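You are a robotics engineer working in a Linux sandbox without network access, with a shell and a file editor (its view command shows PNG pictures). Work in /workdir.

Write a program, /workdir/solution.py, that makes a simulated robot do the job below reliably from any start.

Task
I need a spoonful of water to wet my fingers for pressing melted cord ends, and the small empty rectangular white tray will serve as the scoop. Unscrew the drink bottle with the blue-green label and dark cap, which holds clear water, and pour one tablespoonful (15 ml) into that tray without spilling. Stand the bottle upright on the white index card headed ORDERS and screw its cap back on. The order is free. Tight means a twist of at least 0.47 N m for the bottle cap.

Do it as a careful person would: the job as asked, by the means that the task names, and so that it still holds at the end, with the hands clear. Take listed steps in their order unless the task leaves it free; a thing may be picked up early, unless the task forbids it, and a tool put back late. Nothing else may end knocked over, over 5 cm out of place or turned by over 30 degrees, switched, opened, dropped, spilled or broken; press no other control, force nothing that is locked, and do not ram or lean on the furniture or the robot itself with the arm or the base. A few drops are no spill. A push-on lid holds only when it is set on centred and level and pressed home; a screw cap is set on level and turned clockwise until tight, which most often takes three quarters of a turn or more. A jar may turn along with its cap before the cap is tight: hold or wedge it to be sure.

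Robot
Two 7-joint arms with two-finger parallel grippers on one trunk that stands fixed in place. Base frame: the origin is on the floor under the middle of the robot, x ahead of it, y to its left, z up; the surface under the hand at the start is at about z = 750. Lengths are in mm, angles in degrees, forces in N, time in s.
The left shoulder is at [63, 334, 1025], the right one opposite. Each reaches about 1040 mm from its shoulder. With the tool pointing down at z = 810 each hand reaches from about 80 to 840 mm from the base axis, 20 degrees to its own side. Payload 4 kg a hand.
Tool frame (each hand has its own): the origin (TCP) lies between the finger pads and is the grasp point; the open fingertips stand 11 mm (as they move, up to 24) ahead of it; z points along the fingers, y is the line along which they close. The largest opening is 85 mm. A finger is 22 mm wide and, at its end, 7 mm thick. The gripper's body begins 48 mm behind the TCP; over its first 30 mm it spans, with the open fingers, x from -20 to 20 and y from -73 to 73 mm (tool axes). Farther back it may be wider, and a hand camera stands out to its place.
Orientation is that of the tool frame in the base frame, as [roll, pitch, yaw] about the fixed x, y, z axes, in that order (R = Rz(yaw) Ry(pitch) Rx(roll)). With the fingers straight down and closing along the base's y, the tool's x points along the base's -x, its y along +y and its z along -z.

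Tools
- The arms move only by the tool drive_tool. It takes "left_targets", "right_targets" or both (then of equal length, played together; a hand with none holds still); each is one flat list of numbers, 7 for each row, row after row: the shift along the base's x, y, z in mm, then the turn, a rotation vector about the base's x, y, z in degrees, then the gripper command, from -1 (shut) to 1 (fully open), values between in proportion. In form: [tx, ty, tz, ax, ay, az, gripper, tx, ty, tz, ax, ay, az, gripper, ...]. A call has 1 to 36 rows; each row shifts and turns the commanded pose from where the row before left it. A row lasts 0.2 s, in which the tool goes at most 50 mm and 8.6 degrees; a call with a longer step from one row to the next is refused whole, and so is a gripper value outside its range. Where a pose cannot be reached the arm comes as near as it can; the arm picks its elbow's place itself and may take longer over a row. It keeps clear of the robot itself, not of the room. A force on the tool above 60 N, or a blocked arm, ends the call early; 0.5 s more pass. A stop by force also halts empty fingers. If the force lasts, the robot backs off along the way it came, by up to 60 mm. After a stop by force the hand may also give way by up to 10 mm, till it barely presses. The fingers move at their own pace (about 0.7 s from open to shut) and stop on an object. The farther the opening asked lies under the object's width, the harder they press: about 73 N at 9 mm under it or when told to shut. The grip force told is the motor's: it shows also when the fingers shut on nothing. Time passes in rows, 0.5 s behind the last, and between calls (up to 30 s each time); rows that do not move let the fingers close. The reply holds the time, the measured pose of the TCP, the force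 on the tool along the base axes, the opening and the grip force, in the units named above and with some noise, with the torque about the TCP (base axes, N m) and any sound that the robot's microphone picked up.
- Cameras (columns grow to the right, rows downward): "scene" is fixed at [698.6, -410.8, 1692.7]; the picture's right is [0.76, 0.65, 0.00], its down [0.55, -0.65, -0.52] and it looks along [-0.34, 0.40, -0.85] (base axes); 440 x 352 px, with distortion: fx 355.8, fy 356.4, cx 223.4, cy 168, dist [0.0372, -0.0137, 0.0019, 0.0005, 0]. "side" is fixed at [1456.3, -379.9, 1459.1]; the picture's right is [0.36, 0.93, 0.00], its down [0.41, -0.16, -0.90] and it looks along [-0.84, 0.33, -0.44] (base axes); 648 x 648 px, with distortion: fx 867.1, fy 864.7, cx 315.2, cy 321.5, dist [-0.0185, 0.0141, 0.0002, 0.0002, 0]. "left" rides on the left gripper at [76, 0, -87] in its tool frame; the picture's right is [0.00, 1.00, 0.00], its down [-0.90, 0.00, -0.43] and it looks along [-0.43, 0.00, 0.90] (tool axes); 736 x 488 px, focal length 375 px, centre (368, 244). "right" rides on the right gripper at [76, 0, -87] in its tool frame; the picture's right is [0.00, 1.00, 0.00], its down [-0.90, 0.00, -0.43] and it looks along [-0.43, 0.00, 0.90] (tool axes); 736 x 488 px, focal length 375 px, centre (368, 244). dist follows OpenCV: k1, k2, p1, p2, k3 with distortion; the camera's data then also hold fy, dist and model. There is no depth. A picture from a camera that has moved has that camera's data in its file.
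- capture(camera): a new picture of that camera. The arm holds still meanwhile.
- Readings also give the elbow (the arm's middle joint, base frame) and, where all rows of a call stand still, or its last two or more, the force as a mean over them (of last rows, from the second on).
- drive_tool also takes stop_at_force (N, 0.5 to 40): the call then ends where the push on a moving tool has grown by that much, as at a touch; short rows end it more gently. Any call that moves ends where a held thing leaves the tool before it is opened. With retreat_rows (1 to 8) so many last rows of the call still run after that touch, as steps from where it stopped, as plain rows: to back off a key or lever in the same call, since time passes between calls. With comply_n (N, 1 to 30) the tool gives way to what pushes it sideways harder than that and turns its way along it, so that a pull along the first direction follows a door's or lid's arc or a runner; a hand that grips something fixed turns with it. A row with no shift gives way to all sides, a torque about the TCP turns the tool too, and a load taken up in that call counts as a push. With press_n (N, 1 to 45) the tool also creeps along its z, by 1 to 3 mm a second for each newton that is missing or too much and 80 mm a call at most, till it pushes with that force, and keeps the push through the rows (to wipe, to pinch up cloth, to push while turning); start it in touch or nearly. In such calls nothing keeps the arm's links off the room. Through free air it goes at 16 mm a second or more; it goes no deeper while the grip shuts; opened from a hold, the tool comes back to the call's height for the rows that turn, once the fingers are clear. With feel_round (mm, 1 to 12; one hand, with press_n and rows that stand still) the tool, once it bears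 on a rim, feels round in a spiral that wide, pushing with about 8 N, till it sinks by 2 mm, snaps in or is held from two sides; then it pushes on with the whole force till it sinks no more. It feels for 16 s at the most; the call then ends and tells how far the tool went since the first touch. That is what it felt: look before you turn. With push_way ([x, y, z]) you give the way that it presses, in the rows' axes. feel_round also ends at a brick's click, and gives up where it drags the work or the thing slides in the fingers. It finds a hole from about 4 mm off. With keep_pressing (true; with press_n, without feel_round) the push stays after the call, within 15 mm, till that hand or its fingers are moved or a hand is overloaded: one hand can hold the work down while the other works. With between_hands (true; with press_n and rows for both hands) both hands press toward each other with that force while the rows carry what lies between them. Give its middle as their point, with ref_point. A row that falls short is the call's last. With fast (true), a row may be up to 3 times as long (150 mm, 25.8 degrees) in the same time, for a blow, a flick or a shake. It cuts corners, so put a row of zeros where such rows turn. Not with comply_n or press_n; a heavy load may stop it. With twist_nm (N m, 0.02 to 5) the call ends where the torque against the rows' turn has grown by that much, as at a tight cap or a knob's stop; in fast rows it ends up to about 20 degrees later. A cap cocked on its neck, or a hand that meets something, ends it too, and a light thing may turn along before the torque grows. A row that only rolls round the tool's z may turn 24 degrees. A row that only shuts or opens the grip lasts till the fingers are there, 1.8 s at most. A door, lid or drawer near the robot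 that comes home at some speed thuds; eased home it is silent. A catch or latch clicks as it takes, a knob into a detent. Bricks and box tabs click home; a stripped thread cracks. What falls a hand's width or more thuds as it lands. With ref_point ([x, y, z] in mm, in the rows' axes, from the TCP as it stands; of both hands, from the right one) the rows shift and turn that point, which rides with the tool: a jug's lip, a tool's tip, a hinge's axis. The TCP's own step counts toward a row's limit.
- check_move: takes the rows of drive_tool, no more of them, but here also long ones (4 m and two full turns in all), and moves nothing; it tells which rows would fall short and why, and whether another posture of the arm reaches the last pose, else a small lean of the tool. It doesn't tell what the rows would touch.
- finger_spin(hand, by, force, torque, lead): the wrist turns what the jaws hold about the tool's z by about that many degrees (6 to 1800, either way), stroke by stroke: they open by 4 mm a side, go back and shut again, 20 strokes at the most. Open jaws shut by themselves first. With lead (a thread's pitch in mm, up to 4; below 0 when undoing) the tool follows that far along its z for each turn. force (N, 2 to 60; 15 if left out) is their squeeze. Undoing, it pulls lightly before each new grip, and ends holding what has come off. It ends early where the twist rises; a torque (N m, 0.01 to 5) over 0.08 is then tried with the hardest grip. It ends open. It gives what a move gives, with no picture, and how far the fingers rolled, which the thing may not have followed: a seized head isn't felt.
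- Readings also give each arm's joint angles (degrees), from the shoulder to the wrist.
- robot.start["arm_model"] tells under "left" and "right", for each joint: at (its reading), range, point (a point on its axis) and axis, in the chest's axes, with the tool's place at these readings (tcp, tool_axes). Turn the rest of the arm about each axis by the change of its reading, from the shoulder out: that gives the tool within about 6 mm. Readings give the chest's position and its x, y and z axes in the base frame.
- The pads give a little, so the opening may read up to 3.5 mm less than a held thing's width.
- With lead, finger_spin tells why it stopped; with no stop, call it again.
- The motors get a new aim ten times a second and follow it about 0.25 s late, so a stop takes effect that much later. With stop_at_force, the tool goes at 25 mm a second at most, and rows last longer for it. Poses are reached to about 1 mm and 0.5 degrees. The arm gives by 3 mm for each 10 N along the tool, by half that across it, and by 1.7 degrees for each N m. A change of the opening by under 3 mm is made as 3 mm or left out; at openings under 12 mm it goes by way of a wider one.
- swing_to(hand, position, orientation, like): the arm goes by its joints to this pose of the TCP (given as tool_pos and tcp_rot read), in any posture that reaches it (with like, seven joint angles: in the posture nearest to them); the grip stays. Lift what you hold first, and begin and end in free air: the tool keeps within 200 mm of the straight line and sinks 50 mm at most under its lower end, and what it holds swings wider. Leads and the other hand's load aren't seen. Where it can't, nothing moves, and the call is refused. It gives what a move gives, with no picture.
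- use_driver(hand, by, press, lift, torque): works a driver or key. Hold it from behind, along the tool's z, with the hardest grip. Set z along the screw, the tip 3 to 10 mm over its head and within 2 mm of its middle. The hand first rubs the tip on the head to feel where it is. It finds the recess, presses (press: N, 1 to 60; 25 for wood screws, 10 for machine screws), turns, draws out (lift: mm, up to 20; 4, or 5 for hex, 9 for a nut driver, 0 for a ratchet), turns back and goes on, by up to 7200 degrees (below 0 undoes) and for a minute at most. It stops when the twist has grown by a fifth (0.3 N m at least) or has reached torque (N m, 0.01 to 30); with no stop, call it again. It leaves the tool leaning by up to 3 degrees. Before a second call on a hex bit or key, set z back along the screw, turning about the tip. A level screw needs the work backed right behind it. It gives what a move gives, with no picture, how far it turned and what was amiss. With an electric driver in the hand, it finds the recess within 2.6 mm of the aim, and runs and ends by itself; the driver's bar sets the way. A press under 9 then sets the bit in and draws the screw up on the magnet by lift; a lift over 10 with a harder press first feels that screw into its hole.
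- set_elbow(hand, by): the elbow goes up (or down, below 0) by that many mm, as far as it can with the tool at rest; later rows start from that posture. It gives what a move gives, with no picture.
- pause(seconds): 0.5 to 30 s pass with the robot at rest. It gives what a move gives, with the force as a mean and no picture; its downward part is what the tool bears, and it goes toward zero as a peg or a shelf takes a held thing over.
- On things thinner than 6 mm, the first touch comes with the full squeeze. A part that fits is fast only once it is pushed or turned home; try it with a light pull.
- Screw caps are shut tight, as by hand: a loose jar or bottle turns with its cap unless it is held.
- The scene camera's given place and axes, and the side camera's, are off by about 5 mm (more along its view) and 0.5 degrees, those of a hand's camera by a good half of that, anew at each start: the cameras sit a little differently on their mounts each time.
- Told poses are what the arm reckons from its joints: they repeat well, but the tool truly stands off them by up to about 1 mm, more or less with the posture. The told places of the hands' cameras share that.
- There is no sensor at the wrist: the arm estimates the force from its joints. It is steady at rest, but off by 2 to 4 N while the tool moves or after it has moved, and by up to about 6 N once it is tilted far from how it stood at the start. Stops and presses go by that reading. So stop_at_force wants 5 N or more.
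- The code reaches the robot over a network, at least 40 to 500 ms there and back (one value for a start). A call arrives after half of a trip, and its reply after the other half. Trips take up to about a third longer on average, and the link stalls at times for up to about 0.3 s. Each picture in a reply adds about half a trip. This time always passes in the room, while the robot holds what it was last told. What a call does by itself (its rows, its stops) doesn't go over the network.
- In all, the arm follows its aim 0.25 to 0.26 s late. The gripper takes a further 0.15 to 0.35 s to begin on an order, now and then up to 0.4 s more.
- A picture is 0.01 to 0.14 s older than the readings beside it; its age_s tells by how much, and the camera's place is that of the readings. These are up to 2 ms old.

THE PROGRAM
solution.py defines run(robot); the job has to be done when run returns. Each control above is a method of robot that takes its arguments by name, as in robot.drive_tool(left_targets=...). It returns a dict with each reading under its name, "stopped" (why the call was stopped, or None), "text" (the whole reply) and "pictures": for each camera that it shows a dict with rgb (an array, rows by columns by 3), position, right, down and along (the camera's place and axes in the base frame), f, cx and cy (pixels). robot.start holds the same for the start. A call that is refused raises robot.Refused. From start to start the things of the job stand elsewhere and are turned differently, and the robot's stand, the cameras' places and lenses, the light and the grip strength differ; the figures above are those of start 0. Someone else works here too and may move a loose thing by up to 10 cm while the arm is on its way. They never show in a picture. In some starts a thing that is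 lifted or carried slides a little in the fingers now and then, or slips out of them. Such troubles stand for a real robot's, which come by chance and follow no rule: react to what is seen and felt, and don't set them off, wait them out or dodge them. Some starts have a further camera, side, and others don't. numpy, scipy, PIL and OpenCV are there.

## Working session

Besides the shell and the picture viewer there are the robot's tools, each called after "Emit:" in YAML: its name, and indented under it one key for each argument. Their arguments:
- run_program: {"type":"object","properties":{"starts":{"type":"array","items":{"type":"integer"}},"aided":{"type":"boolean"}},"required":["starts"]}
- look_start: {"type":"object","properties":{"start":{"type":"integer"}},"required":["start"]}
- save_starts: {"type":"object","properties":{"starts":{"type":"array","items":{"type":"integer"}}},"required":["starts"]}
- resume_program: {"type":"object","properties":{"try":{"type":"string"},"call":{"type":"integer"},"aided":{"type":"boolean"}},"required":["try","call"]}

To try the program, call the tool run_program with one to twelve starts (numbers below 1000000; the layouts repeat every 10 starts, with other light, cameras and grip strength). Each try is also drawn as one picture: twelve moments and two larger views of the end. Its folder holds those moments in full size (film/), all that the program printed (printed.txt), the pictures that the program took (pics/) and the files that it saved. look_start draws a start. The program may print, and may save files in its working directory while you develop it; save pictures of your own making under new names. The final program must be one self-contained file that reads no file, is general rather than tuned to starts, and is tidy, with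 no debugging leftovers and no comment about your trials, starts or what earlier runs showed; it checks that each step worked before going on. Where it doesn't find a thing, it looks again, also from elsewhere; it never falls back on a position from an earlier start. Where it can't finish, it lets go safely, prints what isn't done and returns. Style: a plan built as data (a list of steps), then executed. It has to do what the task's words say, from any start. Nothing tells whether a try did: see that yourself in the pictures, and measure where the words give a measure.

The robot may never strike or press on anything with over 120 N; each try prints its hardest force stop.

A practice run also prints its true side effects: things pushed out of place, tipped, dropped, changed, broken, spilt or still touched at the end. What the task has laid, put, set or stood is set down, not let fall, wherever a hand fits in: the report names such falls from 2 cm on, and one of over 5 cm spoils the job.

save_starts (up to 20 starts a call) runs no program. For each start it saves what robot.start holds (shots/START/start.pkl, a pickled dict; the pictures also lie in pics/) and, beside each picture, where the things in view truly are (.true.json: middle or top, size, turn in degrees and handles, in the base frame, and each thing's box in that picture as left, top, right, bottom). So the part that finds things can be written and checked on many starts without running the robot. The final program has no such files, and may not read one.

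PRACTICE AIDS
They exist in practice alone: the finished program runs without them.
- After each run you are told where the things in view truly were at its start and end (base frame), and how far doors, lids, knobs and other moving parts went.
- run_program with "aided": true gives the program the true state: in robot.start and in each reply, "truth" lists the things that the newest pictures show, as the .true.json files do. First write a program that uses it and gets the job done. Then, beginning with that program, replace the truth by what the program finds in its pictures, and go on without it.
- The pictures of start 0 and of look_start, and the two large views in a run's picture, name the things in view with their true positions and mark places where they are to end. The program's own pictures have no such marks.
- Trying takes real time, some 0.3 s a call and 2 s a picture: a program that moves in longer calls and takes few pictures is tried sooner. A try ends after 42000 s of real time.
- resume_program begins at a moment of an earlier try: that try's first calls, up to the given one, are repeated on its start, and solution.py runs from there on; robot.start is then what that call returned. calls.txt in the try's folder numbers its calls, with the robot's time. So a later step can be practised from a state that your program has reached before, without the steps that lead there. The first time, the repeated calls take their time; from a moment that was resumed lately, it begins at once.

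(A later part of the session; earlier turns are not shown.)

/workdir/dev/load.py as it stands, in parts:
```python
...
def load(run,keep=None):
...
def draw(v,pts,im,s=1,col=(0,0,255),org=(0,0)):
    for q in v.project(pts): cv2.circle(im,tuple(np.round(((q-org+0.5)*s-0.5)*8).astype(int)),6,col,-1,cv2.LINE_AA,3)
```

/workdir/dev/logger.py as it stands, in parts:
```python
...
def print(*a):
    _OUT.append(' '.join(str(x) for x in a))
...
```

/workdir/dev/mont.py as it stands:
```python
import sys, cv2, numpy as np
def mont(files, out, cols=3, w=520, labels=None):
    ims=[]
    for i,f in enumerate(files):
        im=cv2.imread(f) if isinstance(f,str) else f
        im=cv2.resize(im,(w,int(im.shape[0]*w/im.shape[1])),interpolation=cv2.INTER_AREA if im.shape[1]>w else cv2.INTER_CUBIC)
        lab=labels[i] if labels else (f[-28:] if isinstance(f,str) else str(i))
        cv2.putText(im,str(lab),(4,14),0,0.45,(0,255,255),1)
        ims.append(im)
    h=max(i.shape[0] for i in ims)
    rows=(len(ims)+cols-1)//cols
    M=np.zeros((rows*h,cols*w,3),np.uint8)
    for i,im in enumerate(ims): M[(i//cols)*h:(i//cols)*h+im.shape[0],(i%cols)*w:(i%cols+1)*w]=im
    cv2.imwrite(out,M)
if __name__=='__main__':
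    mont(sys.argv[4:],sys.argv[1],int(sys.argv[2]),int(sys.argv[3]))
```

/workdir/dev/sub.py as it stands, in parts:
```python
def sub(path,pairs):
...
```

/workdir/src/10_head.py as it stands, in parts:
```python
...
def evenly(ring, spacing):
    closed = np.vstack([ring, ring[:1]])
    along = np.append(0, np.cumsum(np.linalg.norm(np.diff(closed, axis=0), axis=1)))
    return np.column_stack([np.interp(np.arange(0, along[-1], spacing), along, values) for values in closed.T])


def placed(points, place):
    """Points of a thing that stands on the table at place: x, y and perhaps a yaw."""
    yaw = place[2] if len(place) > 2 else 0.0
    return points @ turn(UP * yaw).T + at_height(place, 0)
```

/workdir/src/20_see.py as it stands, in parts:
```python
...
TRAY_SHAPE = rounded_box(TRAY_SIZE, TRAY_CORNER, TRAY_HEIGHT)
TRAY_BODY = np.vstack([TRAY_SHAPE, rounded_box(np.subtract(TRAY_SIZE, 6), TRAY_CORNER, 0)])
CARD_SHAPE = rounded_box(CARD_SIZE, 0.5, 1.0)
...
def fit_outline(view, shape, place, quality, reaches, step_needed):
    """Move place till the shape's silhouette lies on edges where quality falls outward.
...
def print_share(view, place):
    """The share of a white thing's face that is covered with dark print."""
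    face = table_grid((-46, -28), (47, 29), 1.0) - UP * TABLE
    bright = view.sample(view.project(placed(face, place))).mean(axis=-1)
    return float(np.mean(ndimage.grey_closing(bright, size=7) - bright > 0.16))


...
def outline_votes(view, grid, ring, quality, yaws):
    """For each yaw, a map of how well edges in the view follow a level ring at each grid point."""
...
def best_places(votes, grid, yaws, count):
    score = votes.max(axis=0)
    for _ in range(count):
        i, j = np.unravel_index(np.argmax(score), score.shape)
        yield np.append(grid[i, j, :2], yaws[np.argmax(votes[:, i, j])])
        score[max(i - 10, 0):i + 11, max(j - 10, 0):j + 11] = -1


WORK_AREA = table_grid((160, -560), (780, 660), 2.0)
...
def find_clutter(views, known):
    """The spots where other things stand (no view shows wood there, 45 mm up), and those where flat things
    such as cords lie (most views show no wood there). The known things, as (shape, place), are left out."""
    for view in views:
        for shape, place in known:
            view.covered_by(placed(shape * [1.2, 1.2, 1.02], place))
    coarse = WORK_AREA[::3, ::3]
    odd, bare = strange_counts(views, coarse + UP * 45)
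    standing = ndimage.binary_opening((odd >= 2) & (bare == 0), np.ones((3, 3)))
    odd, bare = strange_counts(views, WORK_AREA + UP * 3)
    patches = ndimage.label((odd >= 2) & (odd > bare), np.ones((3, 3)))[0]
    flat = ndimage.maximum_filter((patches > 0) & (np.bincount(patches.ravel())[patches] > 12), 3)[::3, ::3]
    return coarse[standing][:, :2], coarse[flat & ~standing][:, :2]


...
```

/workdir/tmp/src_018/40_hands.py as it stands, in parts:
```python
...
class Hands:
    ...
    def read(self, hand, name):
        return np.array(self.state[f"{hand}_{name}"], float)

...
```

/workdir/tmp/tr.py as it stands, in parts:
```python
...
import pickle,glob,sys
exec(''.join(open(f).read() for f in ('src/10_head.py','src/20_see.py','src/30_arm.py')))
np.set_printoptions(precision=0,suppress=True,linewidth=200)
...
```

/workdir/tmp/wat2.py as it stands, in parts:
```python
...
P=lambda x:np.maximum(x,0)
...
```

View /workdir/tmp/x.png

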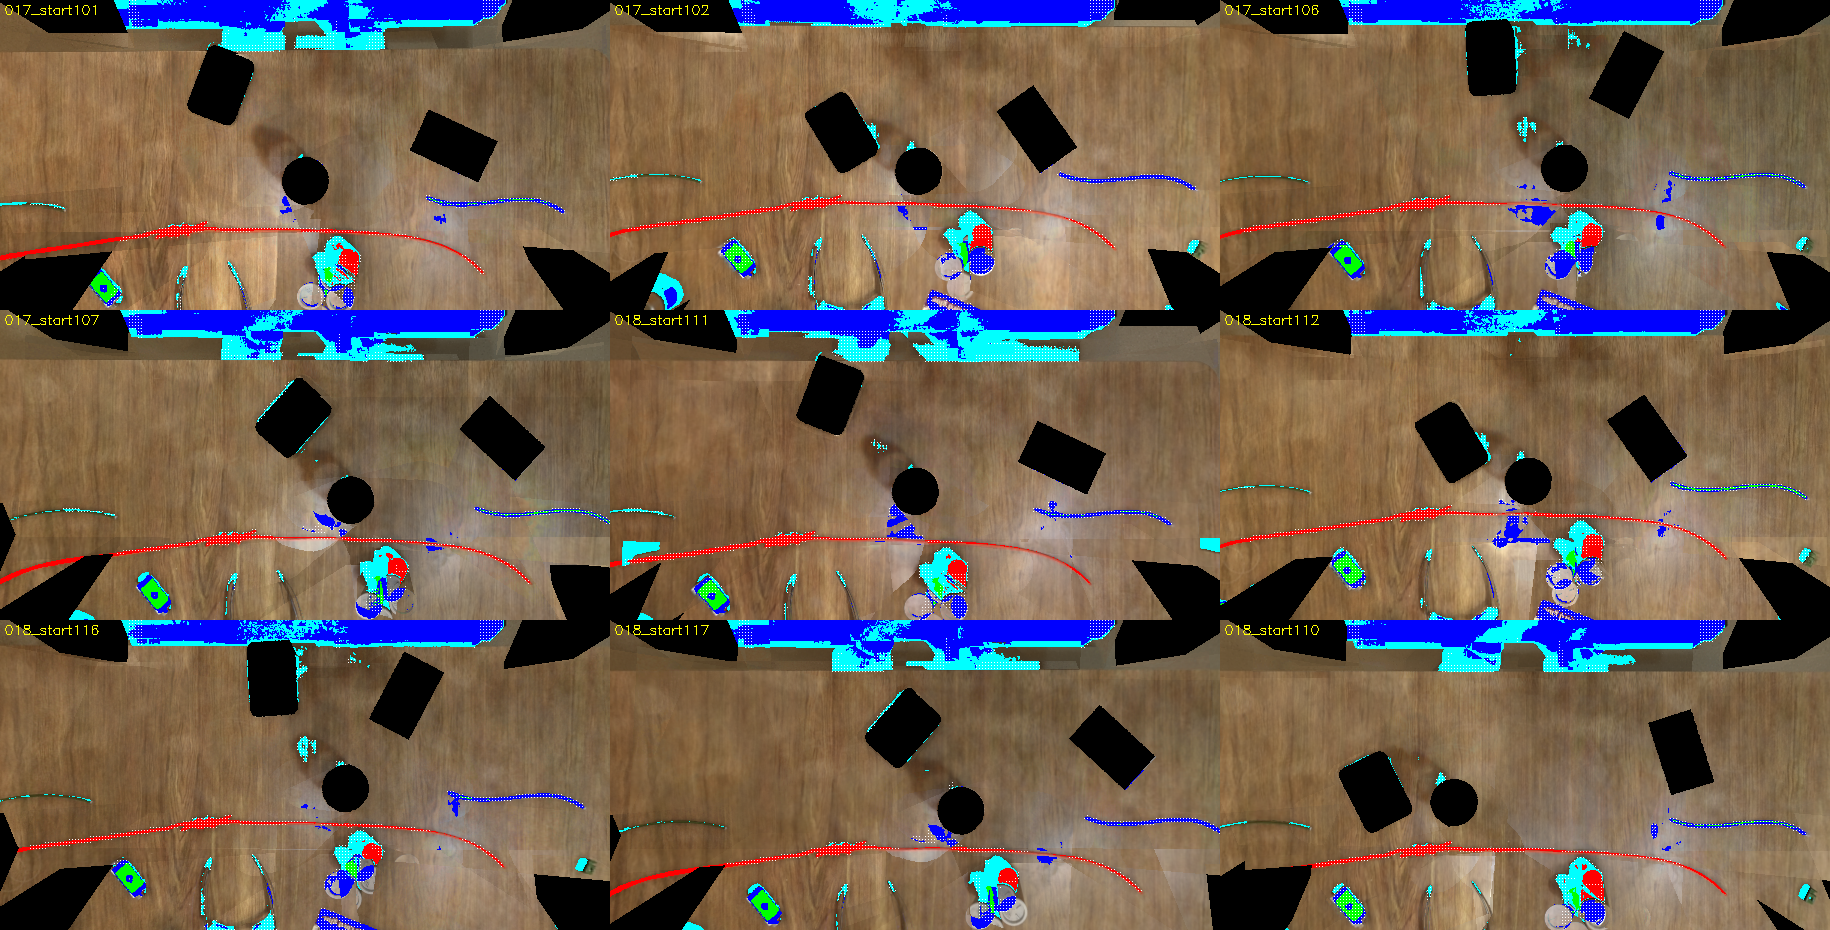

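```bash
cd /workdir; python3 - <<'E'
import sys; sys.path.insert(0,'dev')
from sub import sub
sub('src/20_see.py',[
(("    patches = ndimage.label((odd >= 2) & (odd > bare)","    return coarse[standing]"),'''    patches = ndimage.label(ndimage.maximum_filter((odd >= 2) & (odd > bare), 3))[0]
    lengths = np.array([0] + [max(patches[box].shape) for box in ndimage.find_objects(patches)])
    flat = lengths[patches[::3, ::3]] > 21
'''),
("and those where flat things\n    such as cords lie","and those where long flat\n    things such as cords lie"),
])
E
python3 dev/tplan3.py 017_start10{0,1,2,3,4,5,6,7,8,9} 018_start11{0,1,2,3,4,5,6,7} 015_start8{0,1,2,3,4,5,6,8,9} | tr -d '\n' | sed 's/s\([0-9t]\)/s\n\1/g' | cut -c1-200; cat > tmp/x.py <<'E'
exec(open('dev/load.py').read())
L=load('018_start113'); 
for p in L:
    if p['n'] in (106,108,113):
        v=p['v']; yaws=np.arange(0,180,5); votes=outline_votes(v,WORK_AREA,TRAY_SHAPE,whiteness,yaws)
        for g in best_places(votes,WORK_AREA,yaws,3):
            pl,su=fit_outline(v,TRAY_BODY,g,whiteness,(7,5,3,3),0.1); print(p['n'],g,pl.round(1),round(su,2),round(print_share(v,pl),3))
E
echo; python3 tmp/x.py
```

```text
100 B [521. -89.] az -80 e40 T [ 500. -245.   27.] cap [ 495. -405.] room 212 102 lit 68 ease 39  toward 0 aside -82 spin -2 room 30 ease 38 watch [ 604. -310.  888.] 212 1.2s
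101 B [520.  51.] az -80 e37 T [ 333. -116.  159.] cap [ 525. -150.] room 100 132 lit 79 ease 51  toward -165 aside 82 spin -3 room 30 ease 20 watch [215. -80. 888.] 165 1.5s
102 B [501.  56.] az -80 e34 T [423. -96.  31.] cap [ 495. -210.] room 163 93 lit 69 ease 41  toward -30 aside -82 spin -32 room 30 ease 32 watch [ 480. -204.  888.] 190 1.4s
103 B [491. -18.] az -90 e40 T [ 297. -268.   64.] cap [ 495. -225.] room 104 138 lit 75 ease 40  toward -180 aside 82 spin -8 room 23 ease 35 watch [ 193. -203.  888.] 133 1.7s
104 B [532. -56.] az -80 e40 T [ 516. -225.  137.] cap [ 450. -345.] room 197 90 lit 151 ease 29  toward 0 aside -82 spin -2 room 30 ease 38 watch [ 620. -291.  888.] 208 1.3s
105 B [ 511. -102.] az -90 e48 T [ 469. -304.   13.] cap [ 510. -435.] room 229 94 lit 65 ease 43  toward -15 aside -82 spin -7 room 30 ease 45 watch [ 578. -361.  888.] 218 1.3s
106 B [495. 128.] az -80 e35 T [280. -18.   4.] cap [495. -60.] room 85 153 lit 67 ease 54  toward -195 aside 82 spin -33 room 13 ease 25 watch [171.  38. 888.] 107 1.4s
107 B [500. 100.] az -80 e34 T [377.  26. 139.] cap [ 495. -105.] room 104 115 lit 109 ease 49  toward -180 aside 82 spin -18 room 30 ease 28 watch [257.   0. 888.] 132 1.3s
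108 B [541. -49.] az -80 e42 T [ 332. -197.    6.] cap [ 540. -255.] room 102 148 lit 71 ease 48  toward -180 aside 82 spin -18 room 30 ease 37 watch [ 228. -131.  888.] 211 1.5s
109 B [495.  21.] az -80 e29 T [ 475. -125.   72.] cap [ 495. -285.] room 201 93 lit 85 ease 38  toward -15 aside -82 spin -17 room 30 ease 29 watch [ 559. -215.  888.] 207 1.4s
110 B [523. -91.] az -80 e40 T [ 500. -247.   27.] cap [ 540. -375.] room 180 90 lit 105 ease 47  toward 0 aside -82 spin -2 room 30 ease 38 watch [ 604. -312.  888.] 208 1.3s
111 B [521.  49.] az -80 e36 T [ 333. -116.  159.] cap [ 525. -150.] room 98 132 lit 79 ease 51  toward -165 aside 82 spin -3 room 30 ease 20 watch [216. -80. 888.] 165 1.4s
112 B [501.  56.] az -80 e34 T [423. -97.  31.] cap [ 495. -210.] room 163 92 lit 71 ease 41  toward -150 aside 82 spin 12 room 30 ease 17 watch [ 306. -134.  888.] 191 1.4s
113 B [489. -19.] az -90 e39 T [ 293. -269.   64.] cap [ 495. -225.] room 103 142 lit 73 ease 40  toward -180 aside 82 spin -8 room 23 ease 34 watch [ 189. -204.  888.] 133 1.7s
114 B [531. -56.] az -80 e40 T [ 515. -225.  137.] cap [ 465. -360.] room 207 91 lit 127 ease 32  toward 0 aside -82 spin -2 room 30 ease 38 watch [ 619. -290.  888.] 211 1.3s
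115 B [ 512. -101.] az -90 e48 T [ 471. -304.   13.] cap [ 510. -435.] room 230 94 lit 71 ease 43  toward -15 aside -82 spin -7 room 30 ease 45 watch [ 580. -360.  888.] 219 1.2s
116 B [496. 128.] az -80 e35 T [282. -16.   3.] cap [495. -60.] room 84 152 lit 67 ease 54  toward -195 aside 82 spin -33 room 13 ease 26 watch [173.  41. 888.] 106 1.3s
117 B [500. 100.] az -80 e34 T [377.  27. 139.] cap [ 495. -105.] room 104 115 lit 109 ease 49  toward -180 aside 82 spin -18 room 30 ease 28 watch [257.   1. 888.] 132 1.3s
t80 B [523. -91.] az -80 e40 T [ 501. -247.   27.] cap [ 495. -405.] room 210 100 lit 73 ease 39  toward 0 aside -82 spin -2 room 30 ease 38 watch [ 605. -312.  888.] 208 1.2s
t81 B [521.  51.] az -80 e37 T [ 334. -115.  159.] cap [ 525. -150.] room 100 131 lit 79 ease 51  toward -165 aside 82 spin -3 room 30 ease 20 watch [216. -79. 888.] 165 1.4s
t82 B [501.  54.] az -80 e34 T [ 422. -102.   30.] cap [ 495. -225.] room 176 101 lit 73 ease 40  toward -150 aside 82 spin 12 room 30 ease 17 watch [ 305. -140.  888.] 191 1.4s
t83 B [490. -19.] az -90 e39 T [ 295. -269.   64.] cap [ 495. -225.] room 103 140 lit 73 ease 40  toward -180 aside 82 spin -8 room 23 ease 34 watch [ 191. -203.  888.] 129 1.6s
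t84 B [532. -56.] az -80 e40 T [ 516. -225.  138.] cap [ 450. -345.] room 196 90 lit 151 ease 29  toward 0 aside -82 spin -2 room 30 ease 38 watch [ 620. -291.  888.] 208 1.2s
t85 B [ 511. -101.] az -90 e48 T [ 469. -304.   13.] cap [ 465. -450.] room 248 99 lit 66 ease 35  toward -15 aside -82 spin -7 room 30 ease 46 watch [ 579. -360.  888.] 216 1.1s
t86 B [496. 129.] az -80 e35 T [283. -17.   3.] cap [495. -60.] room 86 151 lit 67 ease 54  toward -180 aside 82 spin -18 room 28 ease 21 watch [163.   9. 888.] 107 1.2s
t88 B [543. -48.] az -80 e42 T [ 333. -200.    7.] cap [ 540. -255.] room 103 147 lit 74 ease 48  toward -180 aside 82 spin -18 room 30 ease 37 watch [ 229. -135.  888.] 209 1.2s
t89 B [495.  23.] az -80 e29 T [ 476. -123.   72.] cap [ 495. -285.] room 203 95 lit 85 ease 38  toward -15 aside -82 spin -17 room 30 ease 29 watch [ 559. -213.  888.] 207 1.2s

106 [ 294. -270.   65.] [ 294.5 -270.1   64.5] 0.79 0.0
106 [ 272. -280.  155.] [ 271.1 -279.6  153.7] 0.46 0.007
106 [ 254. -486.   90.] [ 255.2 -485.8   89.6] 0.29 0.0
108 [ 294. -270.   65.] [ 295.  -269.7   63.9] 0.64 0.0
108 [ 258. -458.   90.] [ 257.4 -460.6   90. ] 0.34 0.0
108 [ 272. -280.  150.] [ 271.1 -279.5  153.8] 0.43 0.002
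113 [ 294. -270.   65.] [ 294.7 -269.7   64. ] 0.67 0.001
113 [ 258. -458.   90.] [ 257.1 -461.7   89.8] 0.33 0.0
113 [ 272. -280.  150.] [ 270.9 -279.4  153.7] 0.45 0.002
```

```bash
cd /workdir; cat > tmp/flatstat.py <<'E'
import sys
exec(open('dev/load.py').read())
from multiprocessing import Pool
def one(run):
    L=load(run,keep=lambda p:p['tag'] in('survey','watch_tray','lay_cap_down','carry_to_card','bring_within_reach','take_bottle')); out=[]
    T={}
    for p in L:
        for k,t in p['T'].items(): T.setdefault(k,t)
    yaws=np.arange(0,180,5)
    for p in L:
        v=p['v']
        if v.axes[2,2]>-0.6: continue
        for name,ring,fit in (('bead tray',TRAY_SHAPE,fit_tray),('index card',CARD_SHAPE,fit_card)):
            votes=outline_votes(v,WORK_AREA,ring,whiteness,yaws)
            for g in best_places(votes,WORK_AREA,yaws,3):
                pl,su=fit(v,g); out.append((name[0],np.linalg.norm(pl[:2]-T[name]['centre'][:2]),su,run,p['n']))
    return out
runs=[d.split('/')[-1] for d in sorted(glob.glob('runs/01[578]_*'))]
with Pool(4) as P: O=sum(P.map(one,runs),[])
for k in 'bi':
    t=np.array([o[2] for o in O if o[0]==k and o[1]<6]); f=sorted([o for o in O if o[0]==k and o[1]>=6],key=lambda o:-o[2])
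    print(k,len(t),np.percentile(t,[5,10,20,30,50]).round(2),[(round(o[1]),round(o[2],2),o[3][-3:],o[4]) for o in f[:8]])
E
nproc; timeout 570 python3 tmp/flatstat.py
```

```text
2
b 410 [0.53 0.61 0.71 0.79 0.92] [(6, np.float64(0.86), 't82', 11), (9, np.float64(0.76), '108', 13), (8, np.float64(0.75), 't88', 13), (9, np.float64(0.74), 't88', 53), (618, np.float64(0.73), '105', 16), (8, np.float64(0.73), '110', 11), (547, np.float64(0.73), '113', 16), (548, np.float64(0.72), '103', 16)]
i 378 [0.   0.52 0.62 0.69 0.82] [(479, np.float64(0.69), '111', 73), (33, np.float64(0.68), '112', 34), (25, np.float64(0.66), '100', 16), (409, np.float64(0.65), '108', 11), (26, np.float64(0.62), 't83', 19), (299, np.float64(0.62), '104', 19), (26, np.float64(0.62), '113', 169), (81, np.float64(0.62), '115', 278)]
```

```bash
cd /workdir; cat > tmp/x.py <<'E'
exec(open('dev/load.py').read())
ims=[];labs=[]; yaws=np.arange(0,180,5)
for r,n,ring,fit,body in (('017_start105',16,TRAY_SHAPE,fit_tray,TRAY_BODY),('018_start113',16,TRAY_SHAPE,fit_tray,TRAY_BODY),('017_start103',16,TRAY_SHAPE,fit_tray,TRAY_BODY),('018_start111',73,CARD_SHAPE,fit_card,CARD_SHAPE),('018_start112',34,CARD_SHAPE,fit_card,CARD_SHAPE),('017_start108',11,CARD_SHAPE,fit_card,CARD_SHAPE)):
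    p=load(r,keep=lambda p:p['n']==n)[0]; v=p['v']; im=p['rgb'][...,::-1].copy()
    votes=outline_votes(v,WORK_AREA,ring,whiteness,yaws)
    for g in best_places(votes,WORK_AREA,yaws,3):
        pl,su=fit(v,g)
        if su>0.6:
            draw(v,placed(evenly(ring,4),pl),im); print(r,n,pl.round(),round(su,2),round(print_share(v,pl),3))
    ims.append(im); labs.append('%s %d'%(r,n))
mont(ims,'tmp/x.png',3,600,labs)
E
python3 tmp/x.py
```

```text
017_start105 16 [419. 312.  84.] 0.73 0.018
018_start113 16 [369. 272.  90.] 0.73 0.001
017_start103 16 [369. 273.  91.] 0.72 0.022
018_start111 73 [ 325. -119.  158.] 0.69 0.032
018_start112 34 [415. 294.  35.] 1.0 0.06
018_start112 34 [389. 275.  35.] 0.68 0.035
017_start108 11 [459. 320. 120.] 0.84 0.103
017_start108 11 [574. -72.  90.] 0.65 0.07
```

View /workdir/tmp/x.png

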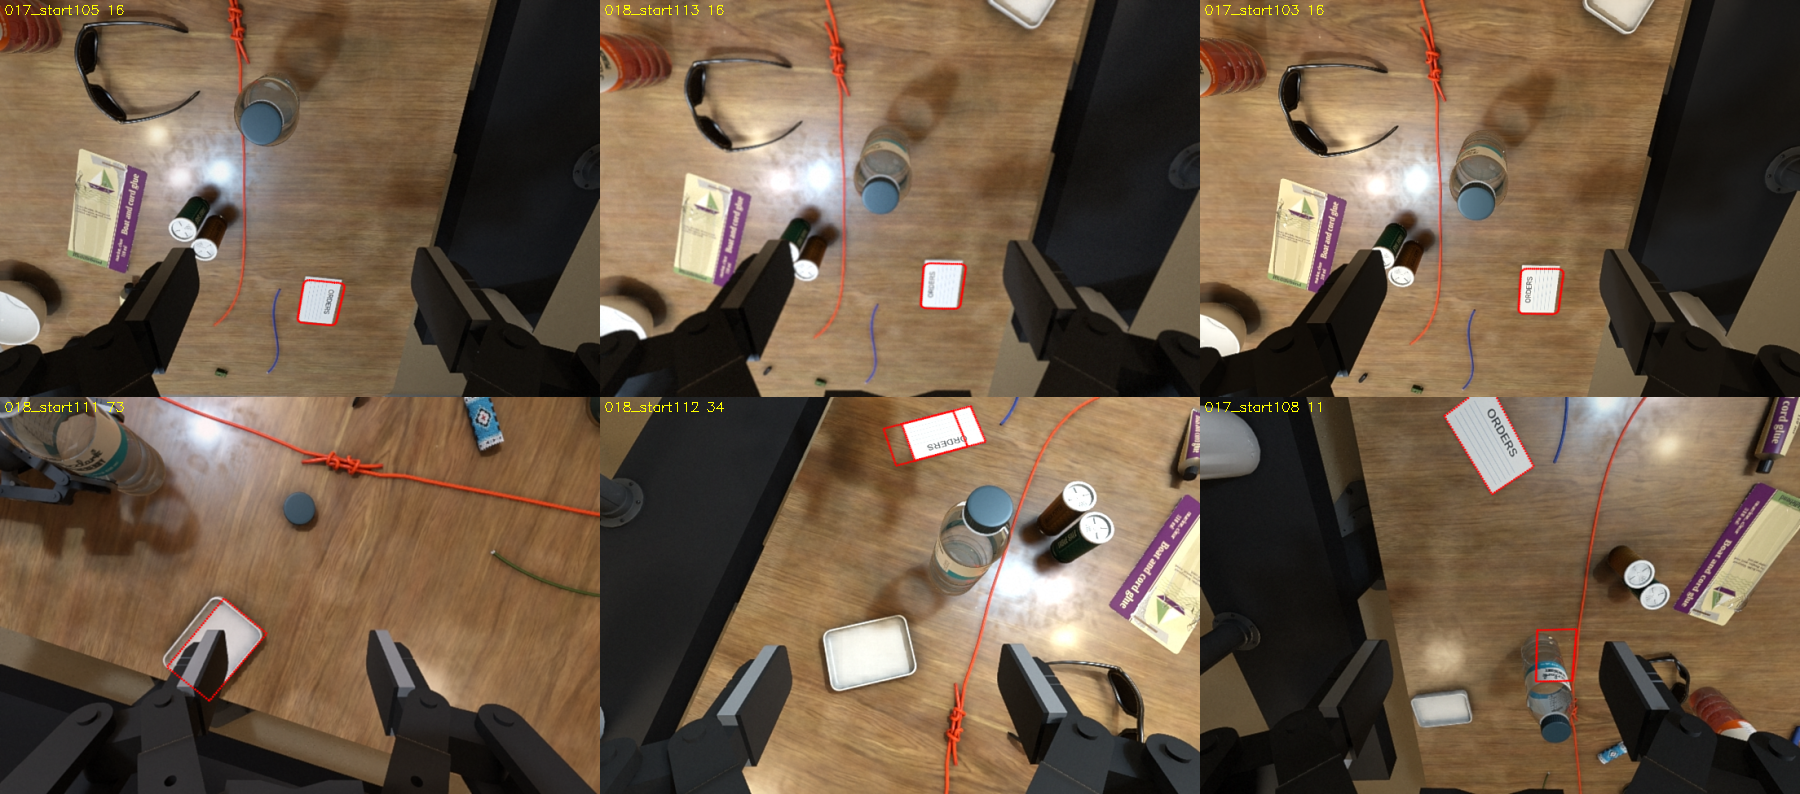

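```bash
cd /workdir; ls; wc -l src/*.py; cat dev/build.sh
```

```text
dev
pics
runs
shots
solution.py
src
start0
tmp
   83 src/10_head.py
  510 src/20_see.py
  215 src/30_arm.py
  122 src/40_hands.py
   70 src/45_flow.py
  528 src/50_job.py
 1528 total
#!/bin/bash
cd /workdir; cat src/[1-5]*.py "$@" > solution.py; python3 -c "import runpy; runpy.run_path('solution.py')"
```

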